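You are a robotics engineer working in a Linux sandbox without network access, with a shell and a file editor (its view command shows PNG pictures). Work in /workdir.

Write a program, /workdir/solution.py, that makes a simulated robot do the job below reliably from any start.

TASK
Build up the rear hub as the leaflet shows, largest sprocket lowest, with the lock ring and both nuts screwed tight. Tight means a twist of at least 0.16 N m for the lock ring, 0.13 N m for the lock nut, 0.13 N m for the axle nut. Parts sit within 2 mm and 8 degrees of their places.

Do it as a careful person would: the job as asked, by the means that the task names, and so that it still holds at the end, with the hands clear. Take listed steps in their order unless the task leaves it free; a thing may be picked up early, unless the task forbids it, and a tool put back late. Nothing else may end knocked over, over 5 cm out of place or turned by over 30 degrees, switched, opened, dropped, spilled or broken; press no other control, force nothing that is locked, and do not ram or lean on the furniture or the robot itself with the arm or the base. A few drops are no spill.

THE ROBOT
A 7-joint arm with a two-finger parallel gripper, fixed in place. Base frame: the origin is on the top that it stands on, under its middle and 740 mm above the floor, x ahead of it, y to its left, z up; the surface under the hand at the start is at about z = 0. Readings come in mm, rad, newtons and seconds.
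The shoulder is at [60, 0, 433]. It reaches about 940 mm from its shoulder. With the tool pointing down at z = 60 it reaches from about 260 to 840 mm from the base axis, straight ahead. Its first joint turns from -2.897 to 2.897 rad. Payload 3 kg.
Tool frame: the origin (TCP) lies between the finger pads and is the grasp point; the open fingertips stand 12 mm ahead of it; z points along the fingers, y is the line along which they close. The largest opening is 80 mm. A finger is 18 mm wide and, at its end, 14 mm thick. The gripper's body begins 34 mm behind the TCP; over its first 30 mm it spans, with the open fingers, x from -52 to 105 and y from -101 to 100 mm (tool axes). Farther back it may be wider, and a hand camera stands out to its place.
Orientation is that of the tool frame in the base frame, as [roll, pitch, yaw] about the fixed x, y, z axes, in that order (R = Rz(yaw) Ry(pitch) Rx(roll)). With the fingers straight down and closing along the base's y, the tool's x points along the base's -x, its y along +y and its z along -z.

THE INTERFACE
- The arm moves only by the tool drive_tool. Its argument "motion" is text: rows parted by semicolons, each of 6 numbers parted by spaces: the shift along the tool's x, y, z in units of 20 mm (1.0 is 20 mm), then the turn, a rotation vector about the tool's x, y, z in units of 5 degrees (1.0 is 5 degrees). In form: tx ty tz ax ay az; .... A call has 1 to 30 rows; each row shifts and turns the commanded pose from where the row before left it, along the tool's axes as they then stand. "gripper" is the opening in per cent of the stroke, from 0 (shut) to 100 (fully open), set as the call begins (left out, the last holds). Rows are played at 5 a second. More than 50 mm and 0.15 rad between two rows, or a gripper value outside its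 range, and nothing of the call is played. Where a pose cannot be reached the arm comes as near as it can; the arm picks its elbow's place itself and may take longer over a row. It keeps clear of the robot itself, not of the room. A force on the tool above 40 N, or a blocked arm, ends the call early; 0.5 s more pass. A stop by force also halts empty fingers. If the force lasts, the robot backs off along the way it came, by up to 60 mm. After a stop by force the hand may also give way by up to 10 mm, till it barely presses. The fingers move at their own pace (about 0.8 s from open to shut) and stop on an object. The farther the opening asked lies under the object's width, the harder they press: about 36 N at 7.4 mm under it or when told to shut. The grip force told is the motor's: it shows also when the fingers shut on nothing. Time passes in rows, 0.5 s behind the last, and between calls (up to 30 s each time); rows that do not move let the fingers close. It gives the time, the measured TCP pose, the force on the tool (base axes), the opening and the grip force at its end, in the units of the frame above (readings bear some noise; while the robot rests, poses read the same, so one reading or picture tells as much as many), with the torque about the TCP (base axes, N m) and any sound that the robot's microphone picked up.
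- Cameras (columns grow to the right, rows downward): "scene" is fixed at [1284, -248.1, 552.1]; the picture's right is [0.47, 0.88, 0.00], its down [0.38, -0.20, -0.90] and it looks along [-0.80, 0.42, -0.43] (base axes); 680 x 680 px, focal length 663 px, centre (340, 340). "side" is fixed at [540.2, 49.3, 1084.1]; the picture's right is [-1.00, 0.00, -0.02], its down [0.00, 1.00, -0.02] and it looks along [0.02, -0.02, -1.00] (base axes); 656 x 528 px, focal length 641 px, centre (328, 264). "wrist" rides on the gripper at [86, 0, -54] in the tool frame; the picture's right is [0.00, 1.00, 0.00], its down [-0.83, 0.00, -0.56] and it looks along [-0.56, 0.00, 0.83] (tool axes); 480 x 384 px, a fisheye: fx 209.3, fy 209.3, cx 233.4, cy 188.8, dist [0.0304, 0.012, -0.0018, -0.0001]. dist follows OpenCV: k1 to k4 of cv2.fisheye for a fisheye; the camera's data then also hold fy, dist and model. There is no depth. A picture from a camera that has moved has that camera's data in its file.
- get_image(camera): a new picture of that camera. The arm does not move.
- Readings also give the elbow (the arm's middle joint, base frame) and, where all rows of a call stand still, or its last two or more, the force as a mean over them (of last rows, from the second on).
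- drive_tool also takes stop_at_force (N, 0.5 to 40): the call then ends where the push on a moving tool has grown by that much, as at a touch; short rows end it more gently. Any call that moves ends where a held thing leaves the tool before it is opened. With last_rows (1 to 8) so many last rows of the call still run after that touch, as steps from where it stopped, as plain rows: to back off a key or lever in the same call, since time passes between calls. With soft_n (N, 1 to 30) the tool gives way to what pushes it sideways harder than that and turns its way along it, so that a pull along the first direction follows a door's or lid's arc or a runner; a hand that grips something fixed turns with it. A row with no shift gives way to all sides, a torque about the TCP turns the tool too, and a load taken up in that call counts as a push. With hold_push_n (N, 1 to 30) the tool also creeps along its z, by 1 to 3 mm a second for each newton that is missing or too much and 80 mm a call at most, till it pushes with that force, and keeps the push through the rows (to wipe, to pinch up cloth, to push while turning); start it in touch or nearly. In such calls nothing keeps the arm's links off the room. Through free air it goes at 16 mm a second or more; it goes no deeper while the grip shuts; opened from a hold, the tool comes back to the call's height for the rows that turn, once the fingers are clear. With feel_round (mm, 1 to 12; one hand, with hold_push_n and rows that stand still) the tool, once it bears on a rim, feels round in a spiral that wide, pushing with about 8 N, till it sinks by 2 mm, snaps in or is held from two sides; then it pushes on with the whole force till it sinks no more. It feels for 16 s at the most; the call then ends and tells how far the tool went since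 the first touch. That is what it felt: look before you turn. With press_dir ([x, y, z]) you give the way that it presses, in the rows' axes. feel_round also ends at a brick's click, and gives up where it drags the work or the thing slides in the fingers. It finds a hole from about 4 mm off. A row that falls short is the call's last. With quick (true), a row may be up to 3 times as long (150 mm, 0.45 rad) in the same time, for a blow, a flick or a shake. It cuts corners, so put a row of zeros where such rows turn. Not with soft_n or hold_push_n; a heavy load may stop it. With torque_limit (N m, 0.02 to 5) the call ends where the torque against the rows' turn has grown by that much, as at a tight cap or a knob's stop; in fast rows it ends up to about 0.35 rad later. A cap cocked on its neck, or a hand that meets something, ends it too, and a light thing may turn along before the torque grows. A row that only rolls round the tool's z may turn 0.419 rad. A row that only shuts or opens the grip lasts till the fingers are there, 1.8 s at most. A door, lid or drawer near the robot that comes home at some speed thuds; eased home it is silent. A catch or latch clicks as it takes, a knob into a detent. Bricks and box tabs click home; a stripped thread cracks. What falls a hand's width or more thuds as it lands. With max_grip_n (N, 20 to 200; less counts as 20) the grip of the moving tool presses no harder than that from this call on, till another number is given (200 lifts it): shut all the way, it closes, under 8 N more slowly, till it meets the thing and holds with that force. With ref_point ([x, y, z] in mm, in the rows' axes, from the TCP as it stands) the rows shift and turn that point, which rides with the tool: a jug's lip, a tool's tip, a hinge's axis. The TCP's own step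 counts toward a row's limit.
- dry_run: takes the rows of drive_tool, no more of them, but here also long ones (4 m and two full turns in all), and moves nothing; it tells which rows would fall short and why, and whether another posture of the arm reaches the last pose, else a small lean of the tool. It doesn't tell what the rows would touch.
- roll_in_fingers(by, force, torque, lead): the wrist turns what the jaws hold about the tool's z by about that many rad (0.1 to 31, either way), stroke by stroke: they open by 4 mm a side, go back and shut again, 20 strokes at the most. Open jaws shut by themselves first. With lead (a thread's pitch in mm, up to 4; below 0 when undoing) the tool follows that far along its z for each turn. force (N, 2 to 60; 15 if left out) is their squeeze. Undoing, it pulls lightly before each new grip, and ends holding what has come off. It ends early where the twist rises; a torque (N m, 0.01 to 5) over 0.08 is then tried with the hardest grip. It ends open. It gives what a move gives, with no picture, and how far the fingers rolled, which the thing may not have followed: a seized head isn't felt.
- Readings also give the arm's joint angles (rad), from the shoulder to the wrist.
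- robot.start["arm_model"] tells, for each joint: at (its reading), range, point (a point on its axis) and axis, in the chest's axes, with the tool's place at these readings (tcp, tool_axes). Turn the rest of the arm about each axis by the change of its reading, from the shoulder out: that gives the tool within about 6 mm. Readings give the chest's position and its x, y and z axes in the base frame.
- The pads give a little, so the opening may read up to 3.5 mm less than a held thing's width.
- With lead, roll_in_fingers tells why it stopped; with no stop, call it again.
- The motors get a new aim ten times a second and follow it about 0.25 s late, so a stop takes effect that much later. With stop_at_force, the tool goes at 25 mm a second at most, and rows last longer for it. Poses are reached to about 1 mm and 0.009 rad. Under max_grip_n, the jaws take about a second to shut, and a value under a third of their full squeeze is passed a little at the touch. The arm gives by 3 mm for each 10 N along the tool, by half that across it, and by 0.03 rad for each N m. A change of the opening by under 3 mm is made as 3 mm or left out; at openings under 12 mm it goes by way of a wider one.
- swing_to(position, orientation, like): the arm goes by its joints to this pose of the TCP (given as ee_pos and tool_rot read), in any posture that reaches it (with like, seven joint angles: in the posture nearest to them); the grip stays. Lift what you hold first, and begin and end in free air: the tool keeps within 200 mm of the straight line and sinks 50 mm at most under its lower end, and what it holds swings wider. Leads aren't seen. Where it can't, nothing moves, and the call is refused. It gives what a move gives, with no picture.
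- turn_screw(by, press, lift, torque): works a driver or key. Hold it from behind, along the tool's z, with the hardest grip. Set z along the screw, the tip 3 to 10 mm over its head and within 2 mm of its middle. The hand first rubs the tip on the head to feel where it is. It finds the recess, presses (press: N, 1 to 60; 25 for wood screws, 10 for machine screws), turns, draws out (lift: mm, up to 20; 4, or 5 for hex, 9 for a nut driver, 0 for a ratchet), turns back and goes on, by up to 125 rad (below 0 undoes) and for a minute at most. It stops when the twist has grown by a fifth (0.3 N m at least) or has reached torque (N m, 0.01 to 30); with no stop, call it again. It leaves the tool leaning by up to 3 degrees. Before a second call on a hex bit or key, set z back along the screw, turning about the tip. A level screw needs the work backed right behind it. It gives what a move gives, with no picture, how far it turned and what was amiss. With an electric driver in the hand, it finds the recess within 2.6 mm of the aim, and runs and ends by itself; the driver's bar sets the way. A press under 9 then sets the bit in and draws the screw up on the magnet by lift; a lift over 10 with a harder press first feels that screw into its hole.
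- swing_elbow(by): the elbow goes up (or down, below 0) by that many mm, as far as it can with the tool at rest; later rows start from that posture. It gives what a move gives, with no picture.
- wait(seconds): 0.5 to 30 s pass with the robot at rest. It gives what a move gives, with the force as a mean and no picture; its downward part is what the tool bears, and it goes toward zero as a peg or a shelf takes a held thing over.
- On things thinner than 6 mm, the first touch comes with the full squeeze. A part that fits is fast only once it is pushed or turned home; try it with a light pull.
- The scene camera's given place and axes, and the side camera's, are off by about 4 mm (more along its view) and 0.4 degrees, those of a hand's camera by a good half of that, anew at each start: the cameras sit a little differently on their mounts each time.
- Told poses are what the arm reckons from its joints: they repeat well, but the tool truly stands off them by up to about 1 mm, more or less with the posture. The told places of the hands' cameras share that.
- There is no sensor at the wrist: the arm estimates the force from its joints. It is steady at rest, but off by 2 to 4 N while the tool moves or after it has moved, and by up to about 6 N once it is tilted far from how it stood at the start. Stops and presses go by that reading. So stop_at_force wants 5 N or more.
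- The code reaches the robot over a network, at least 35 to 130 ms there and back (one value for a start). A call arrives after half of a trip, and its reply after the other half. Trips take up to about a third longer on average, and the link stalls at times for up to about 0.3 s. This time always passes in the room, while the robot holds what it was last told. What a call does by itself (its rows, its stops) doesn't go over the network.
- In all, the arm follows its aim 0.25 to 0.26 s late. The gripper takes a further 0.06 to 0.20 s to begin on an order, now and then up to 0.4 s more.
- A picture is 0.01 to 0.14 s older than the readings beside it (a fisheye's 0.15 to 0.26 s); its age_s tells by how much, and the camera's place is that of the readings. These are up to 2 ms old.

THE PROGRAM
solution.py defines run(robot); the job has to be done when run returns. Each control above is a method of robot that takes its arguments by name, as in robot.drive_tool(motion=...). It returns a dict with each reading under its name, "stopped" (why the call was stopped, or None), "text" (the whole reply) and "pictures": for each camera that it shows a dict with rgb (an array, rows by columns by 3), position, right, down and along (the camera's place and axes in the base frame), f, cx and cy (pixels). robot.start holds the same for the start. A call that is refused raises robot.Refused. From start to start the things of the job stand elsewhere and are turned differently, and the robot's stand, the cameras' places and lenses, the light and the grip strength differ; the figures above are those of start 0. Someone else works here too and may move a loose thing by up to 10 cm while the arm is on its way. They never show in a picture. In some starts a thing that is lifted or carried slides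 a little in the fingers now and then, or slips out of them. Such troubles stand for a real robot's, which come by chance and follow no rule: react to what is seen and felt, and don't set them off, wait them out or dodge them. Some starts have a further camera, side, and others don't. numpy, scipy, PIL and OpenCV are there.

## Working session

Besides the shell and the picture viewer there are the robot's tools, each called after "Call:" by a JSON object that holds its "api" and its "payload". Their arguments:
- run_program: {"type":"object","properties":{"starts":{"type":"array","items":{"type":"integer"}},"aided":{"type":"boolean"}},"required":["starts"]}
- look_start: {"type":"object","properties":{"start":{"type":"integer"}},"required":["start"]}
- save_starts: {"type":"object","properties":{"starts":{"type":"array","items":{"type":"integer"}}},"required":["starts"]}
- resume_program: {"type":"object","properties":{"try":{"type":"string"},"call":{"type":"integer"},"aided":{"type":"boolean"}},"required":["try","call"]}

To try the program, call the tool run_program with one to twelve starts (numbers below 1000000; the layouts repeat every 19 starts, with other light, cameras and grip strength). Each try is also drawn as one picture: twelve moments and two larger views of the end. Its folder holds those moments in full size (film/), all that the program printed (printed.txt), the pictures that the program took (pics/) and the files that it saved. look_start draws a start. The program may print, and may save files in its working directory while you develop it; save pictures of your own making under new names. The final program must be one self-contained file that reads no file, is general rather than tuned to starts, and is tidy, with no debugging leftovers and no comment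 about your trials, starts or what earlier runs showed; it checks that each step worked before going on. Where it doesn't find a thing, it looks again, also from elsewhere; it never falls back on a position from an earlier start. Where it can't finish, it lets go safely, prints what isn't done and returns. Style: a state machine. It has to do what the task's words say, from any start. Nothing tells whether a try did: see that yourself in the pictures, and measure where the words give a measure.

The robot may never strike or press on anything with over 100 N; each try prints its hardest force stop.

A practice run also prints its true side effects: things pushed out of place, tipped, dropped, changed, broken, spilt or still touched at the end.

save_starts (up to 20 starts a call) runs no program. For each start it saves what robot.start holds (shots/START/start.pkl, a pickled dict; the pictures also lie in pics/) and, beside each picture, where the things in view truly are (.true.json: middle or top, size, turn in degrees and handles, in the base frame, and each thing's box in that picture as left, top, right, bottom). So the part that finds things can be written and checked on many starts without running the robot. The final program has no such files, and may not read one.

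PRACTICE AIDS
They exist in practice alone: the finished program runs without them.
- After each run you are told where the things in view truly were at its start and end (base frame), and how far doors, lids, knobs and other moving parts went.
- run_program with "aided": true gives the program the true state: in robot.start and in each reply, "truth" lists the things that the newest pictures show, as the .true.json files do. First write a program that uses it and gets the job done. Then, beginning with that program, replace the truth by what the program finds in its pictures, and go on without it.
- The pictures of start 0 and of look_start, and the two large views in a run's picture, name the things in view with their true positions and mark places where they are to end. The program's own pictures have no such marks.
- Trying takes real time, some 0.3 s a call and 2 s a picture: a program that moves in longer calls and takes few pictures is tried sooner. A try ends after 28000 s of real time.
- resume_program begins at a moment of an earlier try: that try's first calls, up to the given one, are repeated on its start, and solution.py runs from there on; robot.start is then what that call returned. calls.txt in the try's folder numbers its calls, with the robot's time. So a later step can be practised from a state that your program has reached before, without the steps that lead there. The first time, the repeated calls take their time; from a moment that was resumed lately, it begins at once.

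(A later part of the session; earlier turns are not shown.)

```bash
cd /workdir && cat src/25_parts.py src/27_find.py
```

```text
# ---------------------------------------------------------------- the kit

BOARD_TOP, RIM, COLLAR, TIP = 8.8, 160.4, 168.5, 210.2
SPLINE, THREAD_PITCH, TABLE_EDGE = 40.0, 1.0, -230
STANDING = turn(EX, 90) @ turn(EZ, 5)


def rectangle(x, y):
    return [(-x, -y), (x, -y), (x, y), (-x, y)]


def repeated(count, angles, radii):
    """An outline made of the same few polar points, count times round."""
    around = (np.arange(count)[:, None] * 360.0 / count + angles).ravel()
    return heading(around) * np.tile(radii, count)[:, None]


def ring_shape(bore, *outside):
    """A turned ring: its bore and the (radius, height) points of its outside, from the bottom up."""
    low, high = outside[0][1], outside[-1][1]
    solids = [tube(min(a[0], b[0]), a[1], b[1], bore) for a, b in zip(outside, outside[1:]) if b[1] > a[1]]
    middle = (bore, (low + high) / 2)
    return Shape(*solids).lathe(middle, (bore, low), *outside, (bore, high), middle)


def nut_shape(height):
    shape = Shape(tube(8.5, -height / 2, height / 2, 5.2))
    return shape.prism(circle(9.85, 0, 6), -height / 2, height / 2, True).prism(circle(5.3)[::-1], -height / 2, height / 2)


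def sprocket_shape(teeth):
    pitch = 6.35 / np.sin(np.pi / teeth)
    phase = np.array([-0.4, -0.3, -0.2, -0.12, -0.04, 0.04, 0.12, 0.2, 0.3, 0.4, 0.5])
    rise = np.interp(np.abs(phase), [0.04, 0.12, 0.2, 0.3, 0.4, 0.5], [2.0, 0.9, -0.9, -2.8, -3.7, -3.9])
    shape = Shape().prism(repeated(teeth, phase * 360 / teeth, pitch + rise), -0.9, 0.9)
    shape.prism(repeated(9, [9, 9, 20, 31, 31, 40], [16.4, 17.6, 17.6, 17.6, 16.4, 16.4])[::-1], -0.9, 0.9)
    if teeth > 18:
        shape.holes(9, pitch - 13.9, 4.8, -0.9, 0.9, 20)
    elif teeth == 18:
        shape.holes(9, 25.1, 2.7, -0.9, 0.9, 20)
    return shape, pitch + 1.6


def hub_shape():
    shape = Shape(box((-55, -42, 9), (55, 42, 36)), box((-25.5, -15, 36), (25.5, 15, 52)), tube(13, 52, 120),
                  tube(28.5, 68.5, 71), tube(28.5, 119, 121), tube(22, 121, 126.5), tube(16.2, 126, RIM, 15.1),
                  tube(15.1, 126, 152), tube(8.4, 152, COLLAR), tube(4.7, COLLAR, TIP))
    shape.prism(rectangle(54.6, 41.5), 9.5, 35.7, True).prism(rectangle(25.5, 15), 37, 52, True)
    shape.lathe((0, 70.4), (28.4, 70.4), (28.4, 70.6), (0, 70.6)).holes(18, 25, 1.1, 70.9, 71)
    shape.lathe((0, 120.3), (28.4, 120.3), (28.4, 120.5), (0, 120.5)).holes(18, 25, 1.1, 120.7, 120.8)
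    shape.lathe((16.1, RIM - 1), (16.1, RIM), (15.1, RIM), (15.1, 155)).lathe((17.1, 130), (17.1, 158))
    shape.lathe((8.4, 153), (8.4, COLLAR), (0, COLLAR)).lathe((4.6, COLLAR + 1), (4.6, TIP - 2))
    return shape.lathe((4.0, TIP - 1), (4.0, TIP - 0.3), (0, TIP - 0.3))


class Part:
    """One part of the kit: its seat is the height of its origin on the finished hub."""

    def __init__(self, name, kind, shape, radius, seat, home=None, below=0.9, above=None, **facts):
        self.name, self.kind, self.shape, self.radius, self.seat, self.home = name, kind, shape, radius, seat, home
        self.below, self.above = below, below if above is None else above
        self.solids = shape.solids or [tube(radius, -self.below, self.above, 16.4)]
        self.teeth, self.look, self.twist, self.reach, self.soft = map(facts.get, ('teeth', 'look', 'twist', 'reach', 'soft'))
        self.pose, self.phase, self.tight, self.skip = None, 0.0, False, False
        self.trust, self.shade = 0.0, 0.0


def kit():
    """The parts in the leaflet's order; home is the pose of a part's holder on the board."""
    guard = Shape().prism(circle(62, 0, 120), -1, 1).prism(circle(17.6, 0, 60)[::-1], -1, 1).holes(12, 44, 5.4, -1, 1)
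    parts = [Part('spoke guard', 'plate', guard, 62, 128.0, pose((-175, 95, 71), STANDING), 1.0)]
    slots = ((28, -205, 45), (24, -140, -2), (21, -225, -42), (18, -130, -78), (16, -225, -110), (14, -130, -145), (12, -215, -160))
    for i, (teeth, x, y) in enumerate(slots):
        shape, radius = sprocket_shape(teeth)
        parts.append(Part('%d tooth sprocket' % teeth, 'plate' if radius > 39 else 'cog', shape, radius, 129.9 + 4.95 * i,
                          pose((x, y, 9 + radius), STANDING), teeth=teeth))
        if i < 6:
            parts.append(Part('spacer %d' % (i + 1), 'spacer', ring_shape(17.7, (20.4, -1.5), (20.4, 1.5)), 20.5,
                              132.4 + 4.95 * i, pose((110 + 75 * (i % 3), 78 - 75 * (i // 3), 26.5)), 1.5))
    lock_ring = ring_shape(11.6, (14.7, -8.5), (14.7, -3.1), (19.8, -3.1), (19.8, 3.1))
    seal = ring_shape(5.3, (13.9, -2.4), (13.9, 2.4), (9.9, 5.3))
    return parts + [
        Part('lock ring', 'ring', lock_ring, 19.8, 164.2, None, 8.5, 3.1, look='gold', twist=0.16, reach=1.5),
        Part('dust seal', 'ring', seal, 13.9, 170.9, None, 2.4, 5.3, look='black', reach=0.5, soft=True),
        Part('axle sleeve', 'ring', ring_shape(5.5, (8.35, -5.5), (8.35, 5.5)), 8.35, 182.0, None, 5.5, look='grey', reach=2.5),
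        Part('lock nut', 'nut', nut_shape(8), 8.5, 191.4, None, 4.0, look='grey', twist=0.13, reach=2.0),
        Part('washer', 'ring', ring_shape(5.4, (10.9, -1), (10.9, 1)), 10.9, 196.5, pose((185, -140, 19.5)), 1.0, look='grey', reach=3.0),
        Part('axle nut', 'nut', nut_shape(8), 8.5, 201.5, None, 4.0, look='grey', twist=0.13, reach=2.0)]


def leaflet_shape():
    return Shape().prism(np.add(rectangle(211, 149), (0, 154)), -0.1, 0.1)


def leaflet_pose(x):
    """The leaflet leans behind the board; x are its shifts, its turn and its lean from the middle of their ranges."""
    return pose((243 + x[0], 160 + x[1], 0), turn(EZ, 2 + x[2]) @ turn(EX, 59.5 + x[3]))


def ground(points):
    """The height of the board or the table under points of the board's frame."""
    return BOARD_TOP * (np.abs(points[..., :2] - (0, -30)) < (300, 150)).all(-1)


def furniture(parts):
    """The solids that stand fast with the board, in its frame."""
    solids = [box((-300, -180, 0), (300, 120, BOARD_TOP)), box((-2000, 560, -500), (2000, 760, 1500))]
    for part in parts:
        if part.home is not None:
            foot = pose(part.home[:3, 3] * (1, 1, 0))
            if part.kind == 'spacer':
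                solids += [box((-8, -19, 0), (8, 19, 25)).placed(foot), tube(17, 20, 27).placed(foot)]
            elif part.kind == 'ring':
                solids.append(tube(7, 0, 18.5).placed(foot))
            else:
                half = max(25, 0.55 * part.radius)
                solids += [box((-half, y, 0), (half, y + 5.5, 25)).placed(foot) for y in (-7, 1.5)]
    return solids


# ---------------------------------------------------------------- finding things

def nudge(x):
    """A small change of pose: shifts in mm, then turns in degrees, about x, y and z."""
    return pose(x[:3], rotmat(np.radians(x[3:6])))


def tints(rgb):
    """How much redder than green, and how much greener than blue, each pixel is (-1 to 1)."""
    r, g, b = np.moveaxis(np.asarray(rgb, np.float32) + 6, -1, 0)
    return (r - g) / (r + g), (g - b) / (g + b)


def top_view(picture, points):
    """The picture's colours at a grid of points, and where it shows them."""
    pixels = picture.project(points)
    shown = picture.holds(pixels) & ((points - picture.eye) @ picture.T[:3, 2] > 0)
    return picture.sample(picture.rgb, np.where(shown[..., None], pixels, 0)), shown


def disc_filter(image, radius, hole=0.0):
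    span = np.arange(-int(radius) - 1, int(radius) + 2)
    r = np.hypot(*np.meshgrid(span, span))
    kernel = np.clip(radius - r + 0.5, 0, 1) * (np.clip(r - hole + 0.5, 0, 1) if hole else 1)
    return cv2.filter2D(image.astype(np.float32), -1, (kernel / kernel.sum()).astype(np.float32))


def find_board(picture, parts):
    """(score, pose) of the board, from the six red spacers and the hub's blue block."""
    cell = 3.0
    grid = np.stack(np.meshgrid(np.arange(-500, 1100, cell), np.arange(-1000, 1000, cell), [27.0]), -1)[:, :, 0]
    rgb, shown = top_view(picture, grid)
    rg, gb = tints(rgb)
    red = np.clip(rg - gb, -0.1, 0.35) * shown
    ring = disc_filter(red, 22 / cell, 16 / cell) - np.maximum(disc_filter(red, 11 / cell), disc_filter(red, 36 / cell, 29 / cell))
    ring = ndimage.maximum_filter(np.clip(ring / 0.15, 0, 1), 3)
    blue = disc_filter(np.clip((-rg - 2 * gb) / 0.15, 0, 1) * (gb < 0.02) * shown, 45 / cell)
    spots = np.array([part.home[:3, 3] for part in parts if part.kind == 'spacer'])
    rows, columns = np.nonzero(blue > 0.1)
    best = (0.0, None)
    for yaw in np.arange(0, 360, 1.5) if len(rows) else ():
        steps = np.round(spots @ turn(EZ, yaw).T / cell).astype(int)
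        score = 3 * blue[rows, columns] + sum(ring[(rows + dy) % len(ring), (columns + dx) % ring.shape[1]] for dx, dy, _ in steps)
        i = score.argmax()
        if score[i] > best[0]:
            best = (score[i], pose(grid[rows[i], columns[i]] * (1, 1, 0), turn(EZ, yaw)))
    return best


def spot_maps(picture, grid, radii):
    """For each look, how much the picture shows such a thing at each point of a millimetre grid."""
    rgb, shown = top_view(picture, grid)
    rgb = cv2.GaussianBlur(rgb, (0, 0), 0.8)
    around = cv2.medianBlur(rgb, 61)
    redder, greener = np.subtract(tints(rgb), tints(around))
    lighter = np.log((rgb.sum(2) + 20.0) / (around.sum(2) + 20.0))
    greyer = np.hypot(*tints(around)) - np.hypot(*tints(rgb))
    evidence = {
        'gold': np.maximum((greener - 0.04) / 0.12, (lighter - 0.2) / 0.25),
        'red': (redder - greener - 0.05) / 0.15,
        'black': -lighter / 0.7 - 0.15 + np.clip(greyer / 0.25, -0.5, 0.4),
        'grey': np.maximum(lighter / 0.6, -lighter / 1.5) + greyer / 0.12 - 0.15}
    maps = {}
    for look, radius in radii.items():
        image = np.clip(evidence[look], 0, 1)
        maps[look] = disc_filter(image, radius, (0.8 if look == 'red' else 0.55) * radius) - 1.5 * disc_filter(image, 1.25 * radius + 9, 1.25 * radius + 3)
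    return maps, np.clip(unit(picture.eye - grid)[..., 2] - 0.6, 0, 1) * shown


def find_spots(pictures, blockers, board, radii):
    """(score, look, point) of the small things that the pictures show on the bench, the clearest first."""
    flat = np.stack(np.meshgrid(np.arange(-440.0, 480), np.arange(TABLE_EDGE, 220.0), [0.0]), -1)[:, :, 0]
    grid = apply(board, flat + EZ * (ndimage.uniform_filter(ground(flat), 21) + 7)[..., None])
    views = [spot_maps(picture, grid, radii) for picture in pictures]
    spots = []
    for look, radius in radii.items():
        best = np.max([maps[look] * (weight > 0) for maps, weight in views], 0)
        peaks = (best == ndimage.maximum_filter(best, int(1.5 * radius))) & (best > 0.2)
        points = grid[peaks]
        scores = np.array([ndimage.maximum_filter(maps[look], 7)[peaks] for maps, _ in views])
        weights = np.array([weight[peaks] * ~hidden(points, picture.eye, solids, 1.0)
                            for (_, weight), picture, solids in zip(views, pictures, blockers)])
        means = (scores * weights).sum(0) / (weights.sum(0) + 0.03)
        spots += [(score, look, point) for score, point in zip(means, points) if score > 0.15]
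    return sorted(spots, key=lambda spot: -spot[0])


def side_shade(pictures, T):
    """How light a nut's flats look beside the ground round it."""
    shades = []
    for picture in pictures:
        side = apply(T, circle(8.4, 0, 48))
        facing = np.argsort(((side - T[:3, 3]) * (side - picture.eye)).sum(1))[:16]
        flats, around = (np.median(picture.sample(picture.rgb, picture.project(points)[None]).mean(2))
                         for points in (side[facing], T[:3, 3] + circle(22, -3, 48)))
        shades.append(flats / max(around, 1))
    return float(np.mean(shades))


class DiscFinder:
    """Looks for poses in which a disc's face is of one colour, and its bore and surroundings of another."""

    def __init__(self, part, pictures, blockers):
        self.part, self.pictures, self.images = part, pictures, []
        radii = (max(part.radius - 8, 19.2), 19.2, part.radius + 2.5, 13.5)
        self.points = np.vstack([circle(radius, 0, 14) @ turn(EZ, 13 * i).T for i, radius in enumerate(radii)])
        for picture, solids in zip(pictures, blockers):
            rgb = cv2.GaussianBlur(picture.rgb, (0, 0), 0.7)
            redder, greener = tints(rgb)
            rows, columns = np.mgrid[:rgb.shape[0]:2, :rgb.shape[1]:2]
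            pixels = np.c_[columns.ravel(), rows.ravel()]
            shown = picture.holds(pixels) & ~hidden(picture.at_height(pixels, 30), picture.eye, solids, 1.0)
            shown = cv2.resize(shown.reshape(rows.shape).astype(np.float32), rgb.shape[1::-1])
            self.images.append(np.dstack([np.log(rgb.sum(2) + 20.0) / 0.3, redder / 0.045, greener / 0.06, shown]).astype(np.float32))

    def rate(self, centres, normals):
        x = unit(np.cross(normals, (0.6, 0.8, 0.0)))
        points = centres[:, None] + self.points[:, :1] * x[:, None] + self.points[:, 1:2] * np.cross(normals, x)[:, None]
        total, weight = 0.0, 0.5
        for picture, image in zip(self.pictures, self.images):
            pixels = picture.project(points).astype(np.float32)
            samples = cv2.remap(image, pixels, None, cv2.INTER_LINEAR).reshape(len(points), 2, -1, 4)
            colours, shown = samples[..., :3], samples[..., 3]
            mean = (colours[:, 0] * shown[:, 0, :, None]).sum(1) / (shown[:, 0].sum(1)[:, None] + 1e-3)
            unlike = 1 - np.exp(-0.5 * ((colours - mean[:, None, None]) ** 2).sum(3))
            face, around = ((unlike * shown).sum(2) / (shown.sum(2) + 1e-3)).T
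            share = shown.mean(2).prod(1) * np.abs((unit(picture.eye - centres) * normals).sum(1))
            total, weight = total + share * (around - face), weight + share
        return total / weight

    def search(self, centres, normals, count=5):
        """The best poses that these many guesses lead to."""
        scores = np.concatenate([self.rate(centres[i:i + 10000], normals[i:i + 10000]) for i in range(0, len(centres), 10000)])
        for keep, size in ((600, 7), (400, 5), (250, 4), (150, 3), (100, 2), (60, 1.5), (60, 1), (60, 0.7)):
            best = np.argsort(-scores)[:keep]
            noise = RNG.normal(0, size, (2, keep, 6000 // keep, 3))
            noise[:, :, 0] = 0
            centres, normals = centres[best, None] + noise[0], unit(normals[best, None] + noise[1] / self.part.radius)
            scores = self.rate(centres.reshape(-1, 3), normals.reshape(-1, 3)).reshape(keep, -1)
            fittest = np.arange(keep), scores.argmax(1)
            centres, normals, scores = centres[fittest], normals[fittest], scores[fittest]
        poses = []
        for i in np.argsort(-scores):
            if all(np.linalg.norm(centres[i] - T[:3, 3]) > 6 or abs(normals[i] @ T[:3, 2]) < 0.98 for T in poses):
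                poses.append(pose(centres[i], axes(normals[i] * np.sign(normals[i, 2]))))
        self.scores = scores
        return poses[:count]


def fallen_guesses(part, board, near, count=60000):
    """Centres and normals of poses in which a disc may have come to rest, most of them near a point."""
    tilts = np.radians(RNG.uniform(0, 1, count) ** 1.7 * 90)[:, None]
    normals = heading(RNG.uniform(0, 360, count)) * np.sin(tilts) + EZ * np.cos(tilts)
    centres = apply(inverse(board), near) + RNG.normal(0, 1, (count, 3)) * RNG.choice([35, 80, 200], (count, 1))
    centres[:, 2] = ground(centres) + 1 + part.radius * np.sin(tilts[:, 0]) + 17 * RNG.uniform(0, 1, count) ** 2
    return apply(board, centres), normals
```

```bash
cd /workdir && cat src/30_arm.py src/40_motion.py src/50_grips.py
```

```text
# ---------------------------------------------------------------- the arm's model

LINKS = [(0, 0, 0), (0, 0, -1), (0, 316, 1), (82.5, 0, 1), (-82.5, 384, -1), (0, 0, 1), (88, 0, 1)]
JOINT_SIGN = np.array([1, 1, 1, -1, 1, -1, 1.0])
JOINT_ZERO = np.array([0, 0, 0, 0, 0, np.pi, np.pi / 4])
FLANGE_TO_TOOL = pose((0, 0, 207), turn(EZ, 135))
LINK_BALLS = {
    2: [(0, 0, -200, 62), (0, 0, -130, 62), (0, 0, -60, 62), (82, 60, 0, 60), (82, 20, 0, 60)],
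    3: [(0, 0, 20, 60), (0, 0, 60, 60), (-82, 95, 0, 60), (-82, 55, 0, 60)],
    4: [(0, 35, 0, 55), (0, 60, 0, 55), (0, 84, 0, 54), (0, 0, -230, 58), (0, 35, -190, 54),
        (0, 70, -145, 42), (0, 85, -105, 40), (0, 92, -60, 42)],
    5: [(0, 0, 9, 55), (45, 10, 0, 52), (88, 38, 0, 50), (88, 0, 0, 50), (88, -22, 0, 50)],
}


def hand_balls(opening):
    """Balls (x, y, z, radius) in the tool frame that fill the hand at this opening."""
    balls = [(0, y, -55, 21) for y in np.linspace(-80, 80, 15)]
    balls += [(0, y, -82, 29) for y in np.linspace(-72, 72, 9)]
    balls += [(x, y, -39, 5) for x in (-15, 0, 15) for y in np.linspace(-95, 95, 23)]
    balls += [(x, y, z, 8) for x in (-44, -32) for y in (-10, 0, 10) for z in (-55, -65, -75)]
    balls += [(92, 0, -64, 25), (66, 0, -78, 11), (48, 0, -85, 11), (0, 0, -130, 47), (0, 65, -115, 22)]
    balls += [(x, y, -135, 25) for x in (-15, 15) for y in (-45, -68)]
    finger = [(x, y, z, 2) for x in (-7, -3.5, 0, 3.5, 7) for y in (2, 7, 12) for z in (10, 5.5, 1, -3)]
    finger += [(x, y, z, 5) for x in (-5, 5) for y, z in ((10, -7), (15, -14), (20, -21), (20, -29))]
    balls += [(x, side * (y + opening / 2), z, r) for side in (-1, 1) for x, y, z, r in finger]
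    return np.array(balls, float)


class Kinematics:
    """Forward and inverse kinematics for batches of postures."""

    def __init__(self, start):
        self.shoulder = np.array(start['arm_model']['point'][0], float) + start['chest position']
        self.low, self.high = np.array(start['arm_model']['range'], float).T

    def frames(self, Q):
        Q = np.atleast_2d(Q) * JOINT_SIGN + JOINT_ZERO
        T, out = pose(self.shoulder), []
        for (a, d, twist), q in zip(LINKS, Q.T):
            c, s, flat = np.cos(q), np.sin(q), float(twist == 0)
            A = np.zeros((len(Q), 4, 4))
            A[:, 0, 0], A[:, 0, 1], A[:, 0, 3] = c, -s, a
            A[:, 1, 0], A[:, 1, 1], A[:, 1, 2], A[:, 1, 3] = s * flat, c * flat, -twist, -d * twist
            A[:, 2, 0], A[:, 2, 1], A[:, 2, 2], A[:, 2, 3] = s * twist, c * twist, flat, d * flat
            A[:, 3, 3] = 1
            T = T @ A
            out.append(T)
        return np.stack(out + [T @ FLANGE_TO_TOOL], 1)

    def tool(self, q):
        return self.frames(q)[0, -1]

    def stretch(self, T):
        """How far the wrist has to be from the shoulder at the least, as a share of the arm's length."""
        x, y, z = apply(inverse(T), self.shoulder)
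        return np.hypot(np.hypot(x, y) - 88, z + 207) / 719

    def _error_and_jacobian(self, Q, T):
        F = self.frames(Q)
        tip = F[:, 7]
        spin = rotvec(T[..., :3, :3] @ tip[:, :3, :3].transpose(0, 2, 1))
        error = np.hstack([(T[..., :3, 3] - tip[:, :3, 3]) / 400, spin])
        z = F[:, :7, :3, 2] * JOINT_SIGN[:, None]
        arm = (tip[:, None, :3, 3] - F[:, :7, :3, 3]) / 400
        return error, np.concatenate([np.cross(z, arm), z], 2).transpose(0, 2, 1)

    def solve(self, Q, T, rounds, damping=1e-5):
        """Least joint motion from Q to the tool pose T, and which postures got there."""
        for _ in range(rounds):
            error, J = self._error_and_jacobian(Q, T)
            JT = J.transpose(0, 2, 1)
            step = (JT @ np.linalg.solve(J @ JT + damping * np.eye(6), error[..., None]))[..., 0]
            step *= np.minimum(1, 0.5 / np.maximum(np.abs(step).max(1, keepdims=True), 1e-9))
            Q = np.clip(Q + step, self.low, self.high)
        return Q, np.abs(self._error_and_jacobian(Q, T)[0]).max(1) < 3e-3

    def postures(self, T, near=None, count=48):
        """Many elbow-up postures that reach T."""
        to = T[:3, 3] - 207 * T[:3, 2] - self.shoulder
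        Q = RNG.uniform([-1, -0.5, -1.4, 1.3, -2.4, 0, self.low[6]], [1, 1, 1.4, 2.8, 2.4, 1.8, self.high[6]], (count, 7))
        Q[:, 0] = np.clip(np.arctan2(to[1], to[0]) + 0.5 * Q[:, 0] - 0.6 * Q[:, 2], self.low[0], self.high[0])
        if near is not None:
            Q[:6] = near + RNG.normal(0, 0.2, (6, 7)) * (np.arange(6) > 0)[:, None]
        Q, ok = self.solve(Q, T, 22, 2e-3)
        return Q[ok & (np.abs(Q[:, 2]) < 1.9)]

    def follow(self, Q, poses):
        """The postures that the arm takes up along straight lines through the poses."""
        path, ok = [Q], np.ones(len(Q), bool)
        for A, B in zip(poses, poses[1:]):
            far, angle = gap(A, B)
            count = int(max(far / 25, angle / 0.15)) + 1
            for i in range(count):
                Q, there = self.solve(Q, between(A, B, (i + 1) / count), 2)
                ok &= there & (np.abs(Q - path[-1]).max(1) < 0.45)
                path.append(Q)
        return np.stack(path, 1), ok

    def slack(self, Q):
        """The least distance (rad) of any joint from its limits."""
        return np.minimum(Q - self.low, self.high - Q).min(-1)

    def dexterity(self, Q):
        """The Jacobian's least singular value: small where the arm is stretched out."""
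        return np.linalg.svd(self._error_and_jacobian(Q, np.eye(4))[1], compute_uv=False)[:, -1]


class Room:
    """What the robot may not touch: named lists of solids in the base frame."""

    def __init__(self, kin):
        self.kin = kin
        self.things = {
            'table': [box((-3000, -3000, -1000), (3000, 3000, 0))],
            'stand': [box((-203, -142, -2), (153, 222, 102))],
            'column': [tube(80, 100, 500).placed(pose(kin.shoulder * (1, 1, 0)))],
        }

    def solids(self, skip=()):
        return [solid for name, solids in self.things.items() if name not in skip for solid in solids]

    def distance(self, points, skip=()):
        """Signed distance of each point from the nearest solid; beyond 120 mm it is not exact."""
        flat = points.reshape(-1, 3).astype(np.float32)
        best = np.full(len(flat), 1e3, np.float32)
        low, high = flat.min(0), flat.max(0)
        for solid in self.solids(skip):
            centre = solid.T[:3, 3]
            if np.linalg.norm(centre - np.clip(centre, low, high)) < np.linalg.norm(solid.half) + 120:
                np.minimum(best, solid.distance(flat), out=best)
        return best.reshape(points.shape[:-1])

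    def hand_clearance(self, T, balls, skip=()):
        """Clearance of balls that ride on the tool, for each of the tool poses T."""
        T = np.asarray(T).reshape(-1, 4, 4)
        points = balls[:, :3] @ T[:, :3, :3].transpose(0, 2, 1) + T[:, None, :3, 3]
        return (self.distance(points, skip) - balls[:, 3]).min(1)

    def escape(self, T, balls):
        """The nearest pose in the open from which a straight line leads to T."""
        here = self.hand_clearance(T, balls)[0]
        best, best_merit = T, min(here, 26)
        ways = [EZ, -T[:3, 2], EZ - T[:3, 2]] + [heading(a) + 0.6 * EZ for a in range(0, 360, 45)]
        steps = np.arange(6, 130, 8)
        for way in unit(ways) if here < 24 else ():
            clear = self.hand_clearance([shifted(T, way * step) for step in steps], balls)
            merit = np.where(np.cumprod(clear > min(here - 0.5, 8)), np.minimum(clear, 28) - 0.04 * steps, -np.inf)
            if merit.max() > best_merit:
                best, best_merit = shifted(T, way * steps[merit.argmax()]), merit.max()
        return best

    def arm_clearance(self, Q):
        """Clearance of the arm's links from the room, and of the hand's camera from the forearm."""
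        F = self.kin.frames(Q)
        best = np.full(len(F), 1e3)
        for link, balls in LINK_BALLS.items():
            balls = np.array(balls, float)
            points = balls[:, :3] @ F[:, link, :3, :3].transpose(0, 2, 1) + F[:, link, None, :3, 3]
            skip = ('column',) if link < 4 else ()
            best = np.minimum(best, (self.distance(points, skip) - balls[:, 3]).min(1))
            if link == 4:
                for x, y in ((92, 0), (0, 80), (0, -80)):
                    corner = F[:, 7, :3, :] @ (x, y, -70, 1)
                    apart = np.linalg.norm(points - corner[:, None], axis=2) - balls[:, 3] - 25
                    best = np.minimum(best, apart.min(1) + 10)
        return best

    def best_posture(self, poses, near=None, count=48):
        """(merit, postures along the way) of the best start for straight moves through the poses."""
        Q = self.kin.postures(poses[0], near, count)
        if not len(Q):
            return -np.inf, None
        paths, ok = self.kin.follow(Q, poses)
        paths = paths[ok]
        if not len(paths):
            return -np.inf, None
        flat = paths.reshape(-1, 7)
        clear = self.arm_clearance(flat).reshape(paths.shape[:2]).min(1)
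        slack = self.kin.slack(paths).min(1)
        nimble = self.kin.dexterity(flat).reshape(paths.shape[:2]).min(1)
        merit = np.minimum(clear, 35) / 35 + np.minimum(slack, 0.35) / 0.35 + np.minimum(nimble, 0.2) / 0.2
        merit -= 0.1 * np.abs(paths[:, 0, 2]) + np.clip(np.abs(paths[:, :, 4]).max(1) - 1.7, 0, 1)
        if near is not None:
            merit -= 0.06 * np.abs(paths[:, 0] - near).sum(1)
        merit[(clear < 8) | (slack < 0.05) | (nimble < 0.03)] = -np.inf
        best = int(np.argmax(merit))
        return merit[best], paths[best]

    def _leg_is_free(self, a, b, balls, margins):
        count = int(np.abs(b - a).max() / 0.05) + 2
        Q = np.linspace(a, b, count)
        clear = np.minimum(self.arm_clearance(Q), self.hand_clearance(self.kin.frames(Q)[:, 7], balls))
        need = np.minimum(25, np.minimum(*[m + 60 * np.abs(Q - q).max(1) for q, m in margins]))
        return bool((clear > need).all())

    def _levelled(self, way):
        """The same way in short legs, with the tool's x axis kept level."""
        out = [way[0]]
        for a, b in zip(way, way[1:]):
            for q in np.linspace(a, b, int(np.abs(b - a).max() / 0.8) + 2)[1:]:
                T = self.kin.tool(q)
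                x = unit(T[:3, 0] * (1, 1, 0))
                R = rotmat(np.cross(T[:3, 0], x)) @ T[:3, :3]
                out.append(self.kin.solve(q[None], pose(T[:3, 3], R), 8, 1e-3)[0][0])
        return out[:-1] + [way[-1]]

    def _stays_level(self, way):
        Q = np.concatenate([np.linspace(a, b, 5) for a, b in zip(way, way[1:])])
        slope = np.abs(self.kin.frames(Q)[:, 7, 2, 0])
        return slope.max() < max(0.15, slope[0], slope[-1]) + 0.05

    def route(self, a, b, balls, level=False):
        """Postures from a to b between which straight joint moves are free."""
        margins = [(q, min(self.arm_clearance(q)[0], self.hand_clearance(self.kin.tool(q), balls)[0]) - 3) for q in (a, b)]

        def raised(q, by):
            return self.kin.solve(q[None], shifted(self.kin.tool(q), by * EZ), 8, 1e-2)[0][0]

        def detours():
            yield []
            for by in (80, 160, 260):
                up_a, up_middle, up_b = (raised(q, by) for q in (a, (a + b) / 2, b))
                yield from ([up_middle], [up_a], [up_b], [up_a, up_b], [up_a, raised(up_middle, by / 2), up_b])
            for _ in range(120):
                yield [np.clip(raised(q, RNG.uniform(40, 250)) + RNG.normal(0, 0.3, 7), self.kin.low + 0.05, self.kin.high - 0.05)
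                       for q in (a, b)]

        for via in detours():
            way = [a] + via + [b]
            if level and not self._stays_level(way):
                way = self._levelled(way)
                if not self._stays_level(way):
                    continue
            if all(self._leg_is_free(p, q, balls, margins) for p, q in zip(way, way[1:])):
                return way[1:]
        raise Trouble('no free way for the arm')


# ---------------------------------------------------------------- motion

class Arm:
    """Moves the hand, keeping track of its commanded pose (aim) and its measured one (T)."""

    def __init__(self, robot):
        self.robot = robot
        self.kin = Kinematics(robot.start)
        self.room = Room(self.kin)
        self._note(robot.start)
        self.aim = self.T
        self.load, self.level = np.zeros((0, 4)), False
        self.mount = inverse(self.T) @ camera_pose(robot.start['pictures']['wrist'])

    def _note(self, reply):
        self.reply = reply
        self.T = pose(reply['ee_pos'], Rotation.from_euler('xyz', reply['tool_rot']).as_matrix())
        self.q = np.array(reply['joint angles'], float)
        self.opening = float(reply['opening'])
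        return reply

    def balls(self, opening=None):
        return np.vstack([hand_balls(self.opening if opening is None else opening), self.load])

    def look(self, camera='wrist'):
        self.seen = self.robot.get_image(camera=camera)
        picture = Picture(self.seen['pictures'][camera])
        if camera == 'wrist':
            picture.tool, picture.T = self.T, self.T @ self.mount
        picture.opening = self.opening
        return picture

    def drive(self, *poses, step=45.0, rest=0, opening=None, **options):
        """Go along straight lines through the poses; tells whether the way was cut short."""
        way = [self.aim]
        for T in poses:
            start = way[-1]
            far, angle = gap(start, T)
            rolls = far < 1e-3 and np.linalg.norm(start[:3, 2] - T[:3, 2]) < 1e-5
            count = int(max(far / step, angle / (0.41 if rolls else 0.14))) + 1
            way += [between(start, T, (i + 1) / count) for i in range(count)]
        way += [way[-1]] * rest
        if opening is not None:
            options['gripper'] = float(np.clip(opening / 0.8, 0, 100))
        for first in range(0, len(way) - 1, 30):
            part = way[first:first + 31]
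            steps = [inverse(a) @ b for a, b in zip(part, part[1:])]
            rows = [np.r_[D[:3, 3] / 20, np.degrees(rotvec(D[:3, :3])) / 5] for D in steps]
            reply = self._note(self.robot.drive_tool(
                motion='; '.join(' '.join('%.5f' % v for v in row) for row in rows), **options))
            self.aim = part[-1]
            if reply['stopped']:
                self._resume_from(part, reply['stopped'])
                return True
        return False

    def _resume_from(self, way, why):
        if 'measured one' in why:
            self.aim = self.T
            return
        fine = [between(a, b, s) for a, b in zip(way, way[1:]) for s in np.linspace(0, 1, 21)]
        self.aim = min(fine, key=lambda T: np.dot(gap(T, self.T), (1, 100)))

    def move(self, *poses, **options):
        """Drive through free air."""
        if self.drive(*poses, **options):
            raise Trouble('the arm was stopped: ' + self.reply['stopped'])

    def approach(self, *poses):
        """Drive through free air; where there is little room, slowly and ready to stop at a touch."""
        if len(poses) > 1:
            self.move(*poses[:-1])
        way = [between(self.aim, poses[-1], share) for share in (0.5, 1)]
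        tight = self.room.hand_clearance(way, hand_balls(self.opening)).min() < 7
        self.move(poses[-1], rest=1, **({'stop_at_force': 15} if tight else {}))

    def settle(self, T, within=0.25, run_up=5 * EZ):
        """Ease down to T, and again with the error taken out: the joints' friction repeats itself."""
        aim = T
        for _ in range(4):
            if self.drive(*[shifted(aim, share * run_up) for share in (1, 0.55, 0.25, 0.08, 0)], rest=1):
                if 'force' not in self.reply['stopped']:
                    raise Trouble('the arm was stopped: ' + self.reply['stopped'])
                return self.move(shifted(T, 1.5 * unit(run_up)), rest=1)
            note('settle', self.T[:3, 3] - T[:3, 3], np.degrees(gap(self.T, T)[1]))
            if np.linalg.norm(np.cross(self.T[:3, 3] - T[:3, 3], unit(run_up))) < within:
                break
            aim = T @ inverse(self.T) @ aim

    def push(self, by, force=6, step=1.5):
        """Go straight down by this much, or until something holds the tool up."""
        stopped = self.drive(shifted(self.aim, -by * EZ), step=step, stop_at_force=force)
        if stopped and 'left the tool' in self.reply['stopped']:
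            raise Trouble('the part has left the fingers')
        return stopped

    def grip(self, opening, rest=2):
        self.drive(rest=rest, opening=opening)

    def feel(self, radius):
        """Let the tool feel round for a hole under what it holds, and push that in."""
        down = self.T[:3, :3].T @ -EZ
        self._note(self.robot.drive_tool(motion='0 0 0 0 0 0; 0 0 0 0 0 0', hold_push_n=6, feel_round=radius, press_dir=down.tolist()))
        self.aim = self.T

    def roll(self, by, force, torque):
        """Turn what lies between the jaws down a thread; tells how far, and why that ended."""
        reply = self._note(self.robot.roll_in_fingers(by=by, force=force, torque=torque, lead=THREAD_PITCH))
        self.aim = self.T
        return abs(float(reply['fingers rolled'])), reply['stopped'] or ''

    def _straight_is_free(self, poses):
        way = [self.aim] + list(poses)
        path, ok = self.kin.follow(self.q[None], way)
        path = path[0]
        if not ok[0] or self.kin.slack(path[1:]).min() < 0.15 or self.kin.dexterity(path[1:]).min() < 0.08:
            return False
        if self.room.arm_clearance(path[1:]).min() < 15 or abs(path[-1, 2]) > 1.5:
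            return False
        count = int(np.dot(gap(*way[:2]), (1 / 8, 20))) + 2
        leg = np.array([between(*way[:2], s) for s in np.linspace(0, 1, count)])
        if self.level and np.abs(leg[:, 2, 0]).max() > max(0.15, *np.abs(leg[[0, -1], 2, 0])) + 0.05:
            return False
        clear = self.room.hand_clearance(leg, self.balls())
        ramp = 2.0 * np.arange(count)
        return bool((clear > np.minimum(20, np.minimum(clear[0] - 1 + ramp, clear[-1] - 1 + ramp[::-1]))).all())

    def _swing(self, q, T, stride):
        route = self.room.route(self.q, q, self.balls(), self.level)
        start = self.q
        for goal in route:
            count = int(np.abs(goal - start).max() / stride) + 1
            for i in range(count):
                like = start + (goal - start) * (i + 1) / count
                P = T if goal is q and i == count - 1 else self.kin.tool(like)
                reply = self._note(self.robot.swing_to(
                    position=P[:3, 3].tolist(), orientation=Rotation.from_matrix(P[:3, :3]).as_euler('xyz').tolist(),
                    like=like.tolist()))
                self.aim = self.T if reply['stopped'] else P
                if reply['stopped']:
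                    raise Trouble('the arm was stopped: ' + reply['stopped'])
            start = goal

    def go(self, poses):
        """Get to the first pose in a posture from which the others can be reached in straight lines."""
        if self._straight_is_free(poses):
            return self.approach(poses[0])
        balls = self.balls()
        out = self.room.escape(self.aim, balls)
        if out is not self.aim and self.kin.follow(self.q[None], [self.aim, out])[1][0]:
            self.move(out)
        way = [self.room.escape(poses[0], balls)] + list(poses)
        if self._straight_is_free(way):
            return self.approach(*way[:2])
        for attempt in range(5):
            lead = way if attempt < 3 else way[1:]
            _, path = self.room.best_posture(lead, self.q)
            if path is None:
                continue
            try:
                self._swing(path[0], lead[0], (1.2, 1.2, 0.5, 2.5, 0.8)[attempt])
            except self.robot.Refused:
                self.drive(shifted(self.aim, np.clip(350 - self.aim[2, 3], 0, 50) * EZ))
                continue
            return self.approach(poses[0])
        raise Trouble('the arm finds no way to its goal')

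    def choose(self, options, enough=2.6):
        """Of (cost, poses, anything) the one that suits the arm best."""
        best, best_merit = None, -np.inf
        for option in sorted(options, key=lambda option: option[0]):
            if 3.0 - option[0] < best_merit:
                break
            merit = self.room.best_posture(option[1], self.q, 24)[0] - option[0]
            if merit > best_merit:
                best, best_merit = option, merit
            if merit + option[0] > enough:
                break
        if best is None:
            raise Trouble('out of reach')
        return best

    def view(self, target, eyes):
        """Take a wrist picture of the target from the first of the eye points that suits."""
        options, balls = [], self.balls()
        for rank, eye in enumerate(eyes):
            for roll, pitch in itertools.product(range(0, 360, 30), (0, 15, 30)):
                camera = pose(eye, axes(target - eye, EX) @ turn(EZ, roll) @ turn(EX, -pitch))
                T = camera @ inverse(self.mount)
                lean = angle_between(T[:3, 2], -EZ)
                if self.room.hand_clearance(T, balls)[0] > 12:
                    options.append((0.3 * rank + 0.3 * gap(T, self.aim)[1] + lean / 200, [T]))
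        self.go(self.choose(options, 2.3)[1])
        return self.look()


# ---------------------------------------------------------------- grips, as poses of the tool in a part's frame

def face_grip(part, around, flip):
    """The pads pinch a plate's two faces near its rim."""
    out, depth = heading(around), min(18.0, part.radius - 30)
    return pose(out * (part.radius - depth + 12), np.column_stack([np.cross(out, flip * EZ), flip * EZ, -out]))


def rim_grip(around, lean, reach):
    """The pads close across a diameter; the hand leans from the axis towards `around`, camera uppermost,
    and the fingertips reach this far under the part's origin."""
    out, s, c = heading(around), np.sin(np.radians(lean)), np.cos(np.radians(lean))
    R = axes(-c * EZ - s * out, s * EZ - c * out)
    slant = max(abs(s), 1e-6)
    wide, long = min(18, reach / slant), min(17, reach / c)
    x = (wide + (reach - long * c) / slant) / 2 - 9
    z = 12 - (long + (reach - wide * slant) / c) / 2
    return pose(-R @ (x * np.sign(s), 0, z), R)


def bearing(v):
    return float(np.degrees(np.arctan2(v[1], v[0])))


def load_balls(part, held):
    """Balls in the tool frame that fill a held part."""
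    size = max(part.below, part.above) + 3
    points = np.vstack([circle(r, 0, int(r) + 4) for r in np.arange(part.radius - 2, 4, -14)])
    return np.c_[apply(held, points), np.full(len(points), size)]


def upright_grips(part):
    """The fingers point down a small part's axis, on a nut's flats."""
    return [pose((0, 0, 12 - part.reach), turn(EZ, yaw) @ DOWN) for yaw in range(0, 360, 60 if part.kind == 'nut' else 15)]


def slanted_grips(part):
    """Grips across a small part as it lies, with the hand leaning this way and that."""
    R = part.pose[:3, :3]
    arounds = np.arange(0, 360, 10 if part.kind == 'nut' else 20)
    if abs(R[2, 2]) < 0.995:
        level = bearing(R[2, :2]) + np.array([90, 270])
        arounds = np.r_[level, arounds[np.abs(heading(arounds) @ R[2]) < 0.15]]
    grips = []
    for y, lean, aside in itertools.product(heading(arounds), range(-48, 49, 8), (0, -3.5, 3.5, -7, 7)):
        z = turn(y, lean) @ unit(np.cross(y, np.cross(y, R[2])))
        frame = np.column_stack([np.cross(y, z), y, z])
        grips.append(pose(frame @ (aside, 0, -12), frame))
    return grips


def off_flats(part, grip):
    """How far a nut is gripped from across its flats (0) towards across its corners (1)."""
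    return abs(bearing(grip[:3, 1]) % 60 - 30) / 30 if part.kind == 'nut' else 0.0


def pad_overlap(part, grip):
    """How many millimetres of a small part's side lie between the pads."""
    half = min(part.below, part.above)
    x, _, z = apply(inverse(grip), np.linspace(-half, half, 21)[:, None] * EZ).T
    return 2 * half * np.mean((np.abs(x) < 7.5) & (z < 11) & (z > -4))


def standing_pose(part, grip, balls):
    """(cost, tool pose) that sets a gripped part on its base, over the origin of a flat top."""
    out = []
    flips = [np.eye(3)] + [turn(grip[:3, 1], 180)] * (part.below == part.above)
    for flip, tip in itertools.product(flips, (0, -10, 10, -20, 20, -30, 30)):
        P = pose(R=turn(grip[:3, 1], tip) @ flip)
        hand = (apply(P @ grip, balls[:, :3])[:, 2] - balls[:, 3]).min()
        low = apply(P, part.shape.sharp[::3, 0])[:, 2].min()
        height = max(0.3 - low, 1.0 - hand)
        out.append(((height + low) / 3 + abs(tip) / 25, shifted(P @ grip, height * EZ)))
    return min(out, key=lambda option: option[0])
```

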